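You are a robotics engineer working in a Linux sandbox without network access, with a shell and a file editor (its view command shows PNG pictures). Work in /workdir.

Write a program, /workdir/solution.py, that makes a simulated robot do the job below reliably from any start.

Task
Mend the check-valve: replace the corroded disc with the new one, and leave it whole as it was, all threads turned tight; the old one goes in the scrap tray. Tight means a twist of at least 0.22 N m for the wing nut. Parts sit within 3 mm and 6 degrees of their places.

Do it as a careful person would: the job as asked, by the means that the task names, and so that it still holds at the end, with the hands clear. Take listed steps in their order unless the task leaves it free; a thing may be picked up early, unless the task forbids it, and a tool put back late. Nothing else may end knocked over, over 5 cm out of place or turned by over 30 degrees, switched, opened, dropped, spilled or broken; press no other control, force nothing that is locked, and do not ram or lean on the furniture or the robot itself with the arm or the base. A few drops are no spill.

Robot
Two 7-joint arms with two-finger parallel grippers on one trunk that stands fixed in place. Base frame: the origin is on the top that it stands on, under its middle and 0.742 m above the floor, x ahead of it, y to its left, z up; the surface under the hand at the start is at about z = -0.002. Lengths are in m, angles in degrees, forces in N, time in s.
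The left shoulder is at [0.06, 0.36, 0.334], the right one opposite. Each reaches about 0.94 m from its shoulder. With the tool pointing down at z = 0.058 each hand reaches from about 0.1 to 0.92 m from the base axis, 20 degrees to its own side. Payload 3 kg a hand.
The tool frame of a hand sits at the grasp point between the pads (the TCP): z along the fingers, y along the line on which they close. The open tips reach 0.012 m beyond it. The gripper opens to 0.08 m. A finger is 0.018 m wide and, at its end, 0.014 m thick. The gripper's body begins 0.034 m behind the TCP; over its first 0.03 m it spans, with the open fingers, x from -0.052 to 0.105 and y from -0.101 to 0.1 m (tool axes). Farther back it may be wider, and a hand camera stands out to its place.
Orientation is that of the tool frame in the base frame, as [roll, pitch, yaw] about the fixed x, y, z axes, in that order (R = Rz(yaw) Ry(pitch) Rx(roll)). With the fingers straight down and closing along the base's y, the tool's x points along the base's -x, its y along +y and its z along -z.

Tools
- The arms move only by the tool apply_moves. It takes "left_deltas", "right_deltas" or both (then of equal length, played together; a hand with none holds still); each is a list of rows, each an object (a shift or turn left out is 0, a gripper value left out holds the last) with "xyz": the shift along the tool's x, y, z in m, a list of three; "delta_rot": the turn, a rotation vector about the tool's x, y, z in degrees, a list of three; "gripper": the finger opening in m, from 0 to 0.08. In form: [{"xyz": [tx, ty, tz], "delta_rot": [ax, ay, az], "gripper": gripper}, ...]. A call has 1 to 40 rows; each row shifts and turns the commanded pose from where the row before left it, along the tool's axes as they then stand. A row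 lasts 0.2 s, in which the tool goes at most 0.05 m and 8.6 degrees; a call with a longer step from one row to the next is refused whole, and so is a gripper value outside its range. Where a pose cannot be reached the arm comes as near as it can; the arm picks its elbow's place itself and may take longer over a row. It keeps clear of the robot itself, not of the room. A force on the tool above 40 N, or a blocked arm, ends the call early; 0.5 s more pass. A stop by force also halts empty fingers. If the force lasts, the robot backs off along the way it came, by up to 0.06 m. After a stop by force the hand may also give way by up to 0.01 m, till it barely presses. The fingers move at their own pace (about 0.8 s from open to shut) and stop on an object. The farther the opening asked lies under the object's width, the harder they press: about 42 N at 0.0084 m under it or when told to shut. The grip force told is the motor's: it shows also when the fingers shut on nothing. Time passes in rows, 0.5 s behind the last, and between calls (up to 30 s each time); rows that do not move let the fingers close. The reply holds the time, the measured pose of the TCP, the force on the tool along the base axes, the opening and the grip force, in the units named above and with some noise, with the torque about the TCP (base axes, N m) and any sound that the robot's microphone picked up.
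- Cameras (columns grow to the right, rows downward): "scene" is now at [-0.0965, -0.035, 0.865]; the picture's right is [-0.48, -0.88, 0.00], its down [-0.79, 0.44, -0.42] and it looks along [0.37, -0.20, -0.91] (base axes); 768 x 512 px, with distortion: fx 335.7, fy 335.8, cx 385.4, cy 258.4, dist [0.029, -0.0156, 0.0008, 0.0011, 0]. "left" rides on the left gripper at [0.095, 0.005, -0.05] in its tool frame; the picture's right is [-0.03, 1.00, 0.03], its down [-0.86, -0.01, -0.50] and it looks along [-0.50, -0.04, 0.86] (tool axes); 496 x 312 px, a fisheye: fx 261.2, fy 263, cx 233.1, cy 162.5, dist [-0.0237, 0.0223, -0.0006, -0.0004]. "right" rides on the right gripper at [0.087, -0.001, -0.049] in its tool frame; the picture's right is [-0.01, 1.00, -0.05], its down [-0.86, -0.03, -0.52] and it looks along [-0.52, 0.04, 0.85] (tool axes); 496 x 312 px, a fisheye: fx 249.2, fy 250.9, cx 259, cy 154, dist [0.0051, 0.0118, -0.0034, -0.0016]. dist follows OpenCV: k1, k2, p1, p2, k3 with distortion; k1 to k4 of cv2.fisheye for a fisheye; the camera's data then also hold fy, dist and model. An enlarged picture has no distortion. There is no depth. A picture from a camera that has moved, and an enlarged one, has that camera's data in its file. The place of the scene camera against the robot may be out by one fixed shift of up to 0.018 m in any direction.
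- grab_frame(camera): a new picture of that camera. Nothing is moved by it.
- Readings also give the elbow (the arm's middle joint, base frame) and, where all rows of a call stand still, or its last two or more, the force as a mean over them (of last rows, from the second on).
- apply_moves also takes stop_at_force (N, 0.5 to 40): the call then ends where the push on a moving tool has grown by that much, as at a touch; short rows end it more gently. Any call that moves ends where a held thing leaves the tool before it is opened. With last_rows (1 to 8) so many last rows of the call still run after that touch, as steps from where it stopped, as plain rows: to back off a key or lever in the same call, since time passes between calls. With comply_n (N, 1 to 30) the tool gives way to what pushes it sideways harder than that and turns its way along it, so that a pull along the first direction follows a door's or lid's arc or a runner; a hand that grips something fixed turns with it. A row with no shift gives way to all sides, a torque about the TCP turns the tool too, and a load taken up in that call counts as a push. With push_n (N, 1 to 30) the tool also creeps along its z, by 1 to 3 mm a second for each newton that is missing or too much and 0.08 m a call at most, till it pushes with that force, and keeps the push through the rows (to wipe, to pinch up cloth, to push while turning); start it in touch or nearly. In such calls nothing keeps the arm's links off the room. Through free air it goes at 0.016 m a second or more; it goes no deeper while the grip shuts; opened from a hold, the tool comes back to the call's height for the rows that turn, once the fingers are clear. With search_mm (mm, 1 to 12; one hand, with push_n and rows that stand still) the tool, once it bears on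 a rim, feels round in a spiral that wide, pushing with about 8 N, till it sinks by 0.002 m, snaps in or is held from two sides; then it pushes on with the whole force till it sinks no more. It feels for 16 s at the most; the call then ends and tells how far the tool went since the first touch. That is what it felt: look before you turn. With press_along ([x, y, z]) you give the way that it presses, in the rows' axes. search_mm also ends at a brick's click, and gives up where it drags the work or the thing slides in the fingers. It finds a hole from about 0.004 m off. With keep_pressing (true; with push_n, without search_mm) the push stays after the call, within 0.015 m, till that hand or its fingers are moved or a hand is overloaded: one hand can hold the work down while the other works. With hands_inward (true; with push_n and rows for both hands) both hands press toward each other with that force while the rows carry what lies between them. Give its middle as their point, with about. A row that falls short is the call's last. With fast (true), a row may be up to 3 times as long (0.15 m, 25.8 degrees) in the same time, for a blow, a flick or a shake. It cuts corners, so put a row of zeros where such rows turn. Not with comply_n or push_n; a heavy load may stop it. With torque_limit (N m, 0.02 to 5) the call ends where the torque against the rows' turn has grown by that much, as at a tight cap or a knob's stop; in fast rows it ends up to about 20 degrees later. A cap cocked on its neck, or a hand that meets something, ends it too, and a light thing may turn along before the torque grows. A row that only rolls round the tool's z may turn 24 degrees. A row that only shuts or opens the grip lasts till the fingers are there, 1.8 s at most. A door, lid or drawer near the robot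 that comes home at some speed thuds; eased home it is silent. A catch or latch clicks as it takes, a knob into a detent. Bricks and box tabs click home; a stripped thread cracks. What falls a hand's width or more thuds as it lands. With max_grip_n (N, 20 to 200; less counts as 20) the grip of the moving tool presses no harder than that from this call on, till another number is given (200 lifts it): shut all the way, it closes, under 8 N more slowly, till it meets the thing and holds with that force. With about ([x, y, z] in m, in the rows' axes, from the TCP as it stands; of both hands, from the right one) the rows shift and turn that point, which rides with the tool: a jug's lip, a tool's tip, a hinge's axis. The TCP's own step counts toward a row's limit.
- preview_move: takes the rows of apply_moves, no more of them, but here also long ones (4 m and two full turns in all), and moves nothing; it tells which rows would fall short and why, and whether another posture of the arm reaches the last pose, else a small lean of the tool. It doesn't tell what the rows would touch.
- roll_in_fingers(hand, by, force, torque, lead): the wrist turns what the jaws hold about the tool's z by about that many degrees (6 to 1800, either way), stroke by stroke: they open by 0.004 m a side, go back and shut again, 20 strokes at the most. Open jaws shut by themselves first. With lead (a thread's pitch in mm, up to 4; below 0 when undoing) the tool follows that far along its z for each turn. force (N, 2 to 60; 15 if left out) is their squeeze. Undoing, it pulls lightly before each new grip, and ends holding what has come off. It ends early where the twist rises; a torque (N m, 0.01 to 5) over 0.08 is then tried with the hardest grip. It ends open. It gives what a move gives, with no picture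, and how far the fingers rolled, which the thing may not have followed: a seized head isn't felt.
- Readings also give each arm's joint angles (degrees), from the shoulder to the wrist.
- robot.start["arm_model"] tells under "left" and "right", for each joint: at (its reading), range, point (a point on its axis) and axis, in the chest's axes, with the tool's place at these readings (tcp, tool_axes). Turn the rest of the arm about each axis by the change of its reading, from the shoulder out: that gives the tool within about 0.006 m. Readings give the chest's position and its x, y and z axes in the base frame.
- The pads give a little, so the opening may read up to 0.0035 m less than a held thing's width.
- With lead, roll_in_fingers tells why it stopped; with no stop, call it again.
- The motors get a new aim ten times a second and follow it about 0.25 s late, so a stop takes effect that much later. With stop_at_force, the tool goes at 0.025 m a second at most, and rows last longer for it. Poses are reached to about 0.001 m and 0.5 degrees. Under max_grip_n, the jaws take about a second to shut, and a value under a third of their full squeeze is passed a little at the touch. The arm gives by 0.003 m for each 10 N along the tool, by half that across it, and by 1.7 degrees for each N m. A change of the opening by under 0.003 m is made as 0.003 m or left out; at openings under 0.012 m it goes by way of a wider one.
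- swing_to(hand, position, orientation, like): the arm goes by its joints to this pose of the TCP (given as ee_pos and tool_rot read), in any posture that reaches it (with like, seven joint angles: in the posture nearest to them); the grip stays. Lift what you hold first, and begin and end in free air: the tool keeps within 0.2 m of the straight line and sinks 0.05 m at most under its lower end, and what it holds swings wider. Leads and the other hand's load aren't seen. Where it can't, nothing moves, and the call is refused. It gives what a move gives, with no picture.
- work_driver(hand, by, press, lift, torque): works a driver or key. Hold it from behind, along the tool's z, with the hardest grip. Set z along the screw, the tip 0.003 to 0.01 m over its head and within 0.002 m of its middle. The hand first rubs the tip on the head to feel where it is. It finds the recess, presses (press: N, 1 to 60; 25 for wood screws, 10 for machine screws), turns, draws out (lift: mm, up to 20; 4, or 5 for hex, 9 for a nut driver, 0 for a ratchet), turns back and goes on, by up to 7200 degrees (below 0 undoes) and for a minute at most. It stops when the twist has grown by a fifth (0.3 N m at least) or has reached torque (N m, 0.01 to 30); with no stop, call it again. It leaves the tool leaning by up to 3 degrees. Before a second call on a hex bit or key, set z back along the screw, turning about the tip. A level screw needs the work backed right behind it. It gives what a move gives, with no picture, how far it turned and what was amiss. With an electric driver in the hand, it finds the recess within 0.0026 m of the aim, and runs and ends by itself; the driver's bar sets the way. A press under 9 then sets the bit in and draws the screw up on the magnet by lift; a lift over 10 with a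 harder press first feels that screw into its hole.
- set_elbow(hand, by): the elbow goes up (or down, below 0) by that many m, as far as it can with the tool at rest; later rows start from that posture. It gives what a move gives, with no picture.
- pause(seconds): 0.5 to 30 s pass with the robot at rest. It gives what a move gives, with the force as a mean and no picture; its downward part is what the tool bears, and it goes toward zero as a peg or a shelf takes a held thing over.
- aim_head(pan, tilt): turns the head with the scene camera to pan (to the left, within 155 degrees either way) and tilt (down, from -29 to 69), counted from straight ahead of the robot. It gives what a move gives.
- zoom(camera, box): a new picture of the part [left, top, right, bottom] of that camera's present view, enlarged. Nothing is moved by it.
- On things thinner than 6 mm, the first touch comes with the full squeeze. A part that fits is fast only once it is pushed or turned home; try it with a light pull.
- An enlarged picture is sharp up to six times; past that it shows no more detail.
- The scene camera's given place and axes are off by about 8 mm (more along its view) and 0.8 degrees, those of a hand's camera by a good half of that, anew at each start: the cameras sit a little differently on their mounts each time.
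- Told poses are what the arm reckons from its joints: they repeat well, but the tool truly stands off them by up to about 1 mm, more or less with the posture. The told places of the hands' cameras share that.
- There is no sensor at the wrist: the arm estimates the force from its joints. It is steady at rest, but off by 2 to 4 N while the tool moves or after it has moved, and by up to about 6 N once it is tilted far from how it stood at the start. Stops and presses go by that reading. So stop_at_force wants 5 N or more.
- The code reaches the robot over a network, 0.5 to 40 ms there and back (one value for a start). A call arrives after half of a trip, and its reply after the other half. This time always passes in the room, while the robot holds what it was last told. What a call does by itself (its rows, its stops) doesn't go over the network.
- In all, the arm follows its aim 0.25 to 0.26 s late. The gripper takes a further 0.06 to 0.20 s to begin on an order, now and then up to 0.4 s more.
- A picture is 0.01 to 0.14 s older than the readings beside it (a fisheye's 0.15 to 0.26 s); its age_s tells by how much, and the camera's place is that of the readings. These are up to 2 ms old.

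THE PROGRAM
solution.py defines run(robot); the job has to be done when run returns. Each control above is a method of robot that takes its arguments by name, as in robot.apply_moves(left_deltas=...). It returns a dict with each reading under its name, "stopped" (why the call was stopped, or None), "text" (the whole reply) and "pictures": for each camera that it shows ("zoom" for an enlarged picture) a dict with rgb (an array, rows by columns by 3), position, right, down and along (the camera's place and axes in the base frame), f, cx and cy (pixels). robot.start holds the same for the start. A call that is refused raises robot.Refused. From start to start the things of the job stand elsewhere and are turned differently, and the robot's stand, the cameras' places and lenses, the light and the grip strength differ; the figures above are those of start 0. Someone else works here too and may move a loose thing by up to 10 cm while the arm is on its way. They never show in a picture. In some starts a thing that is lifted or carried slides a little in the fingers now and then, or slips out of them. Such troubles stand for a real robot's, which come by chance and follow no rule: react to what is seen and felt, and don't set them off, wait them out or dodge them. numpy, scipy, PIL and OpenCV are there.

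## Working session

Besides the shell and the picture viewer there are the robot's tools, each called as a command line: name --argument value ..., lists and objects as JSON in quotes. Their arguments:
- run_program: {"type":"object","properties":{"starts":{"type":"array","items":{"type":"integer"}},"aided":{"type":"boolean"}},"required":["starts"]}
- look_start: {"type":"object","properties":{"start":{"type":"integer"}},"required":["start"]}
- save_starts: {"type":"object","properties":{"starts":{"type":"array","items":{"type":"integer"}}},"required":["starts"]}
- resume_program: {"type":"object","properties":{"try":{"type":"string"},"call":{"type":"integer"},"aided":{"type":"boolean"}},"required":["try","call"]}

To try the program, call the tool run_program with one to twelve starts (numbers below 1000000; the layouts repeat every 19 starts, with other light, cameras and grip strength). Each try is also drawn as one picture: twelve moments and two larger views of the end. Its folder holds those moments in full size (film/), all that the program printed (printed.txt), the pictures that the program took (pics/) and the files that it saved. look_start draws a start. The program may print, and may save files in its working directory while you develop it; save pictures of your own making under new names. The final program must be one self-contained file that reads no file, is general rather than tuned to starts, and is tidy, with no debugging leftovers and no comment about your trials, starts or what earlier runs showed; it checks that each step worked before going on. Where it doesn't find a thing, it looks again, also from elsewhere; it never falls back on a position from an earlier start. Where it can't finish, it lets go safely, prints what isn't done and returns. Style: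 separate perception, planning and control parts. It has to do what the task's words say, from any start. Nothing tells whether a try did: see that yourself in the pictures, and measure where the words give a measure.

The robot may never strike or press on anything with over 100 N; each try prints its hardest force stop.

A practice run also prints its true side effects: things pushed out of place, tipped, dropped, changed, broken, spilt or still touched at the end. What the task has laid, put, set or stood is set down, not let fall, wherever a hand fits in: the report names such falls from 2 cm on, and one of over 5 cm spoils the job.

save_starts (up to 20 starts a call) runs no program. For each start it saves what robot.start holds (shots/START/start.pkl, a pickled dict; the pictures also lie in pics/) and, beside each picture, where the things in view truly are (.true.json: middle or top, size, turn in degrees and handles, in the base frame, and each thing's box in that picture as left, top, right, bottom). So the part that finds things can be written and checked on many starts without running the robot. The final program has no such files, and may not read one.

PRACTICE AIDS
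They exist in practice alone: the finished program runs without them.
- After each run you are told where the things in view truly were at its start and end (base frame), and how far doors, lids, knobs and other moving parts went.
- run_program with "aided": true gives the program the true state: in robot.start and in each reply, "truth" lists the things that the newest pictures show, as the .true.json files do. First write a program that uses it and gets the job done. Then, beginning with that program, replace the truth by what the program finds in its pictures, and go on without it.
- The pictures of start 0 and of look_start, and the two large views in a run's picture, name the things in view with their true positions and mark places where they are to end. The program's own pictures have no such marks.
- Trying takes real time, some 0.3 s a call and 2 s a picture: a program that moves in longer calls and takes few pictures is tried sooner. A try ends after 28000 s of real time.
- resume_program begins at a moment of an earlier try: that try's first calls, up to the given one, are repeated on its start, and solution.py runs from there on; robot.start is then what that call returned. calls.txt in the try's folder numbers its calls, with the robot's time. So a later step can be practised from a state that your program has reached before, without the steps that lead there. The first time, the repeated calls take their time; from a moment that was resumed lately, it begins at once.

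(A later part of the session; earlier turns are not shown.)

View /workdir/pics/s1.png

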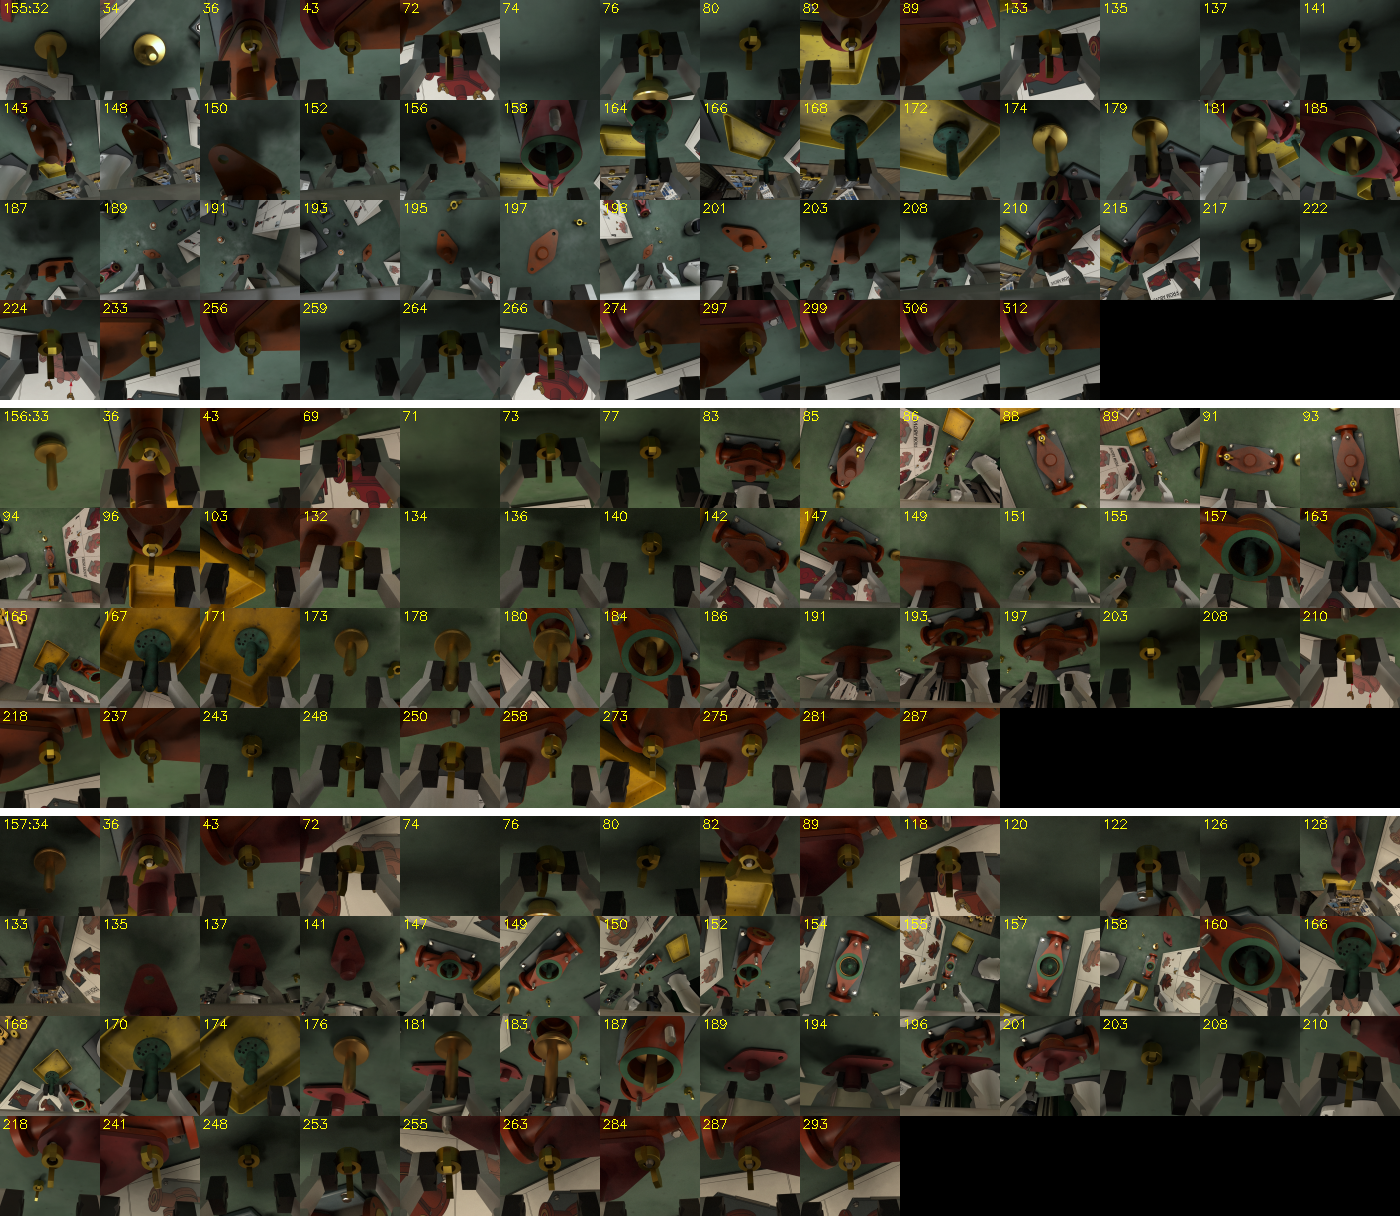

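View /workdir/pics/s2.png

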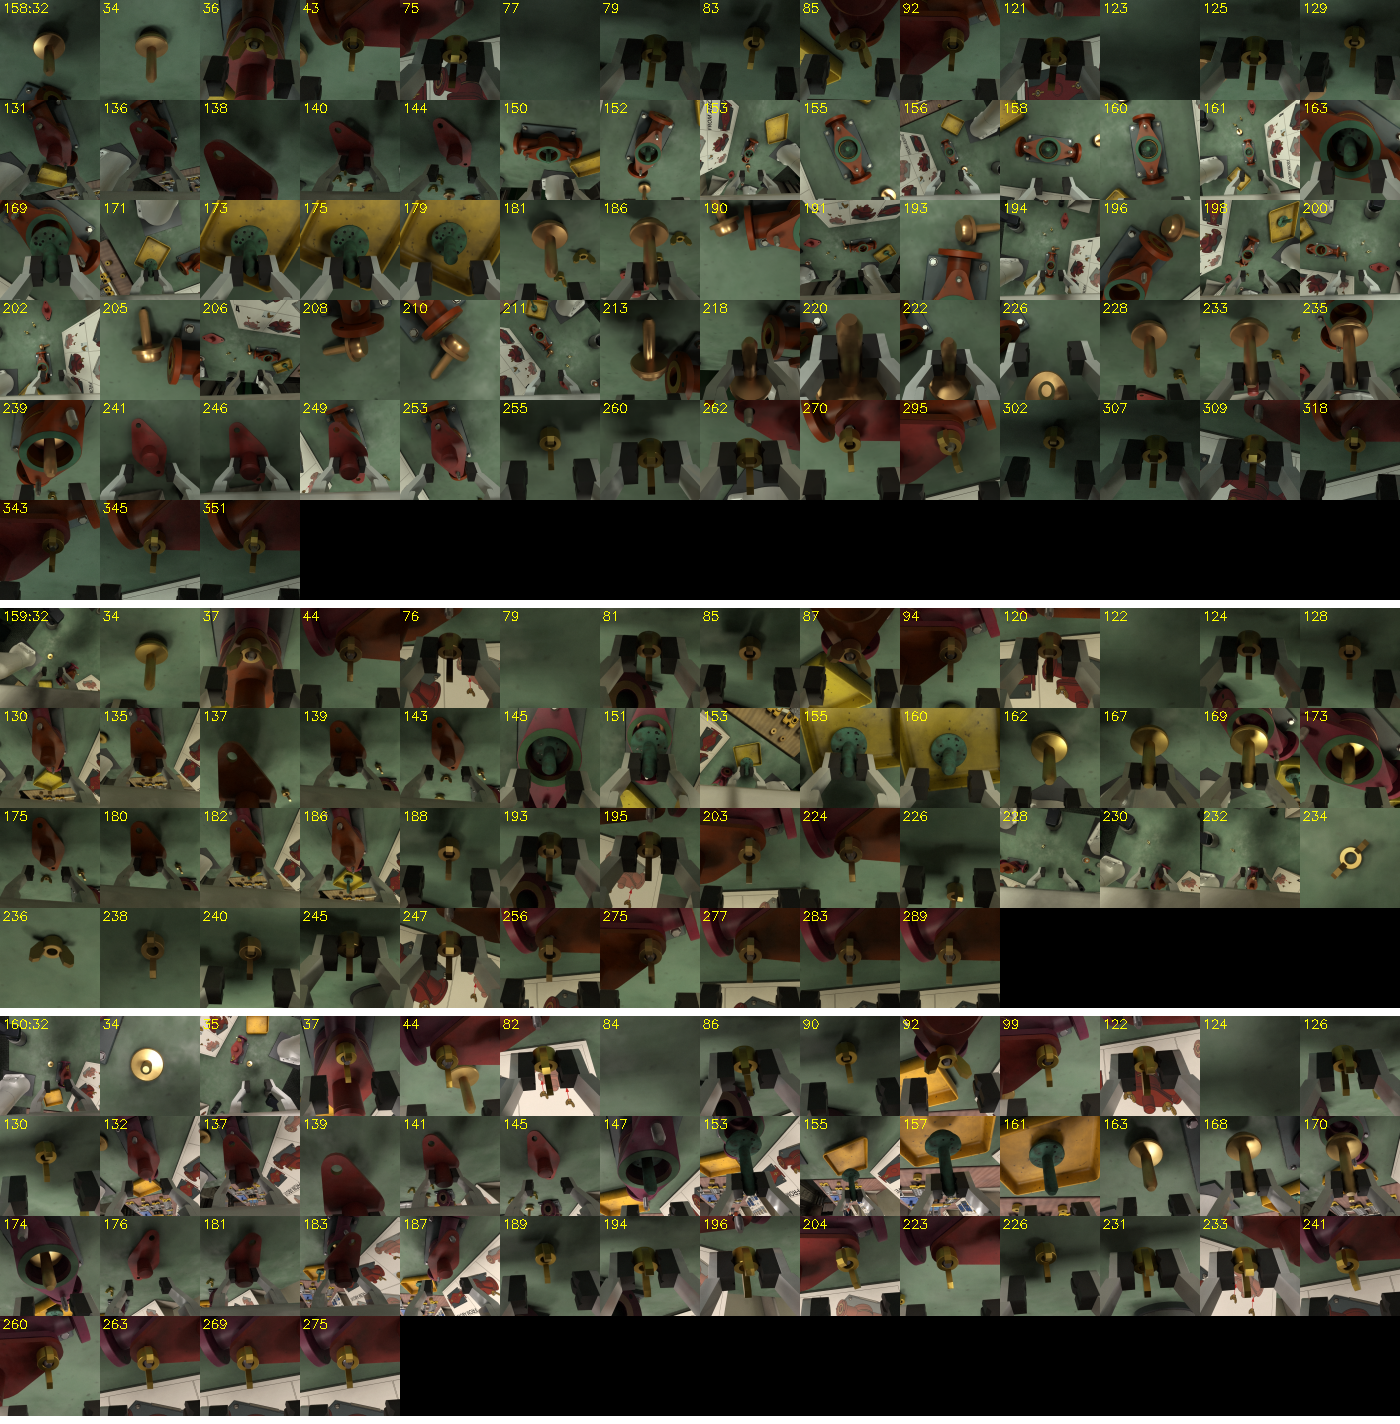

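View /workdir/pics/s3.png

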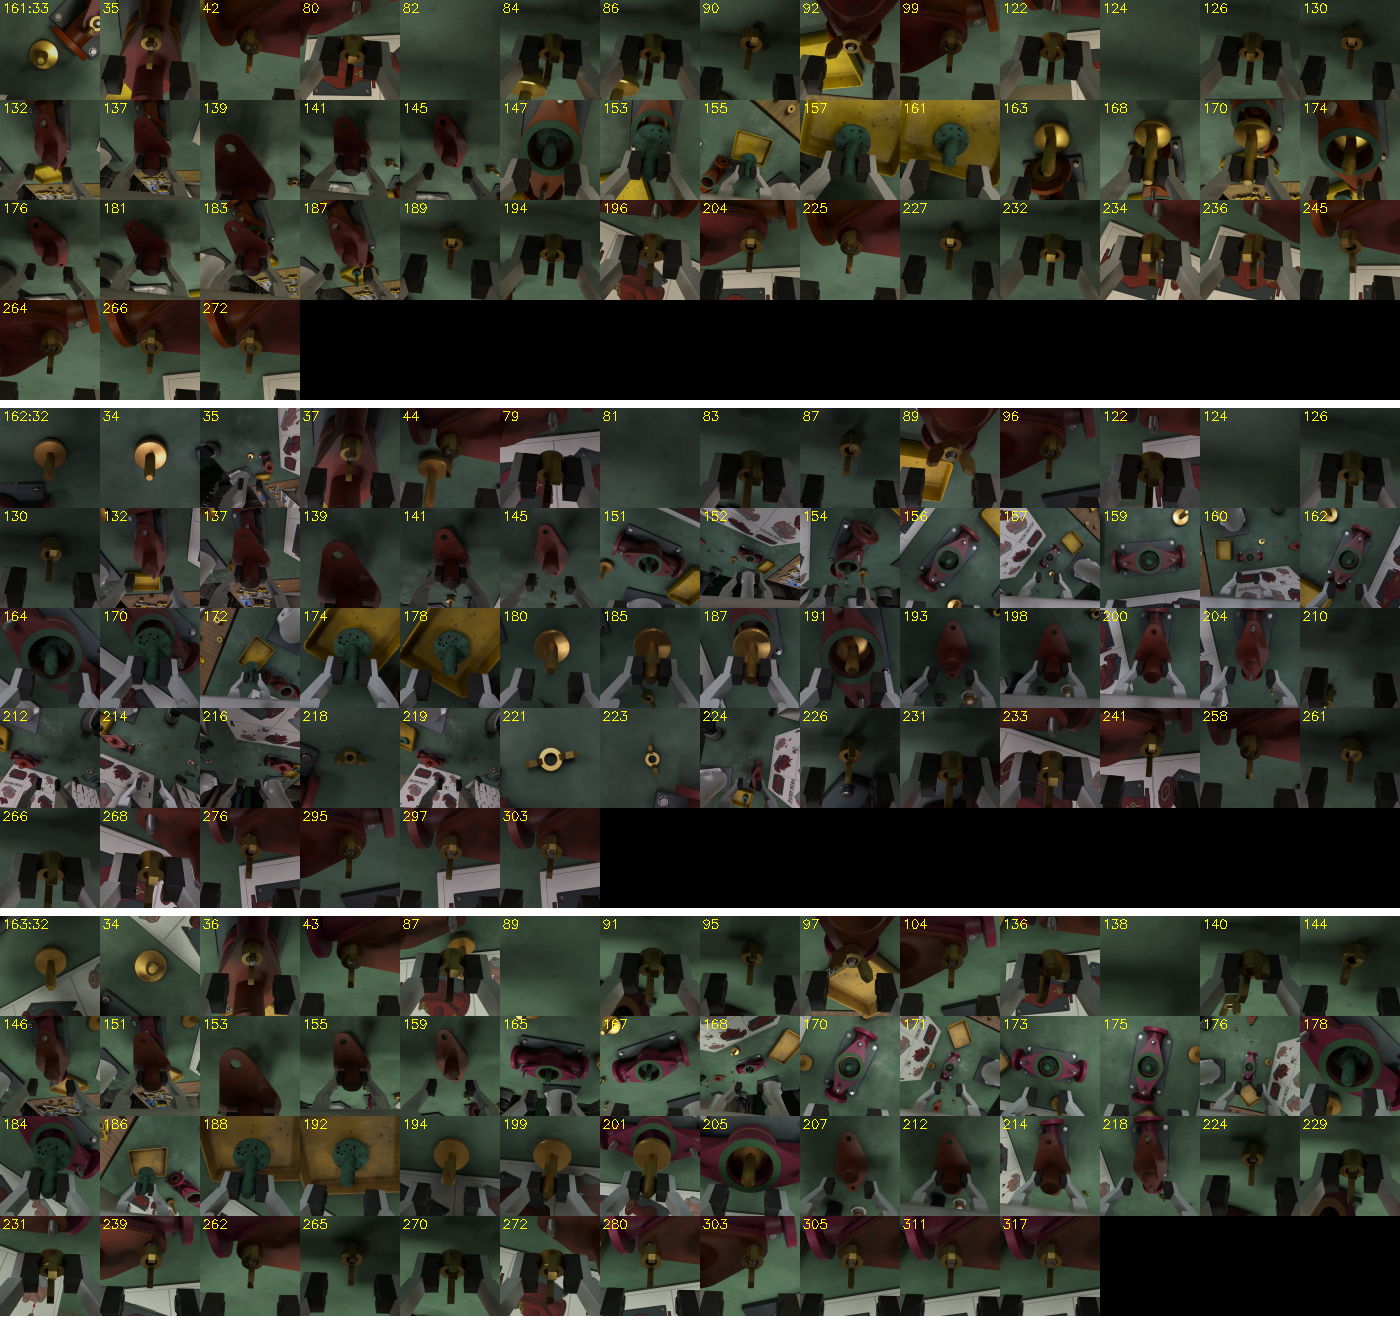

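View /workdir/pics/s4.png

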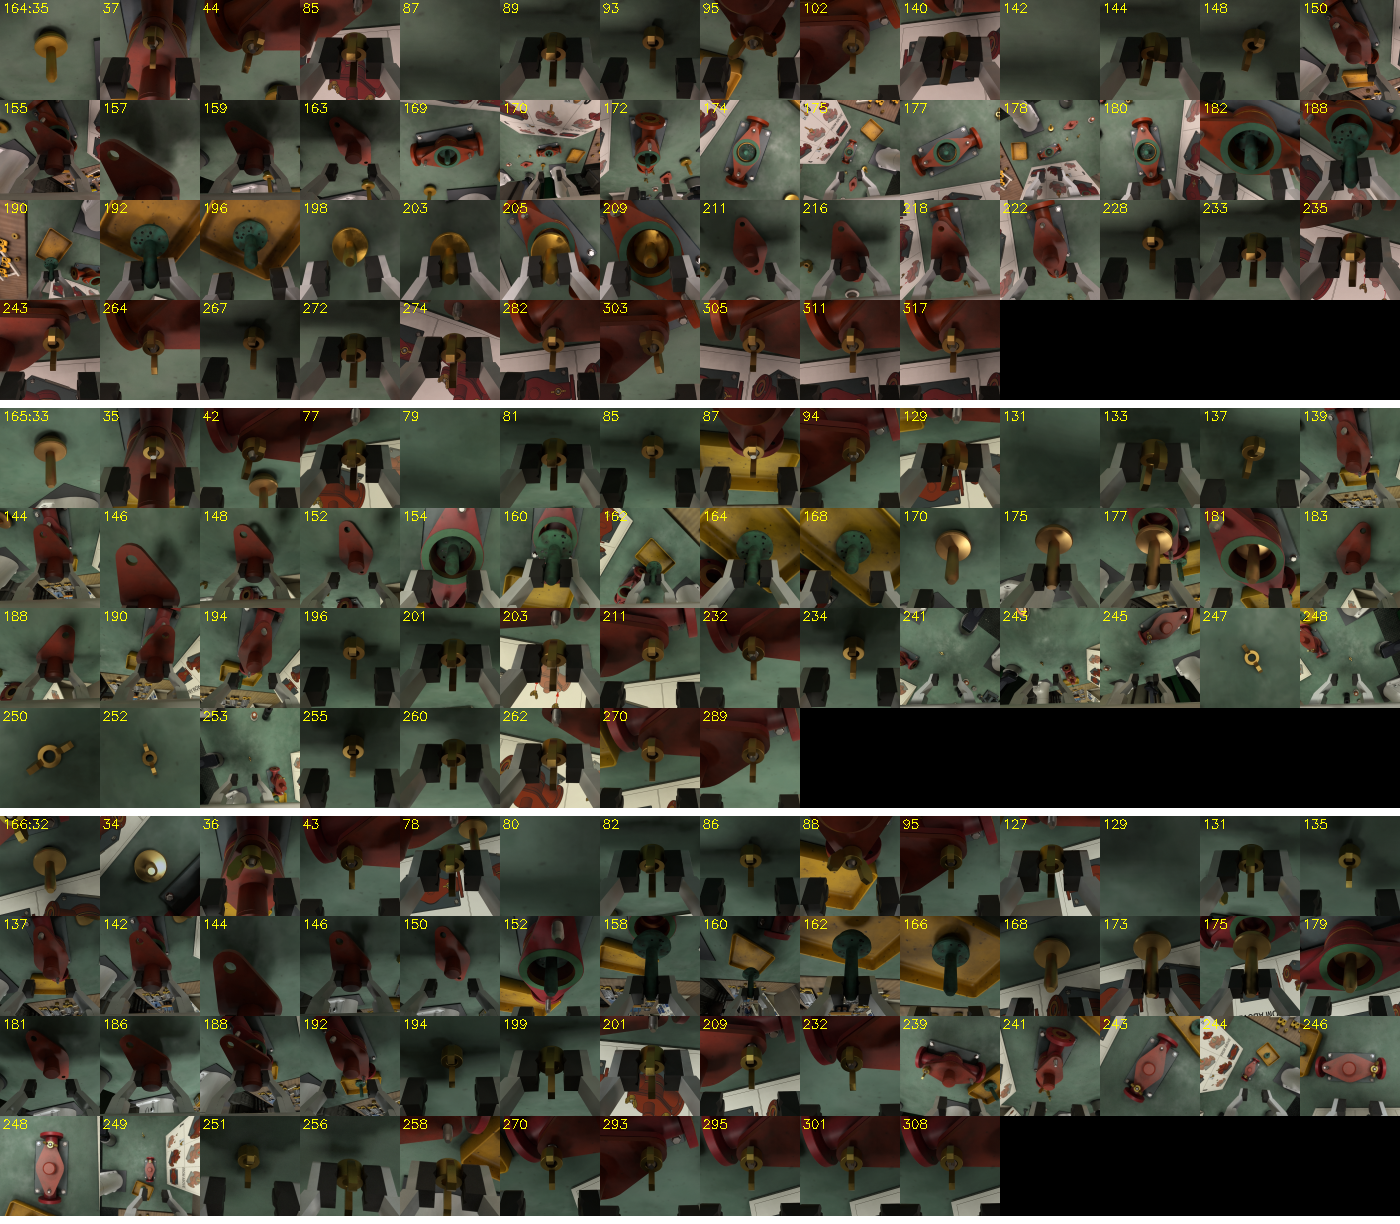

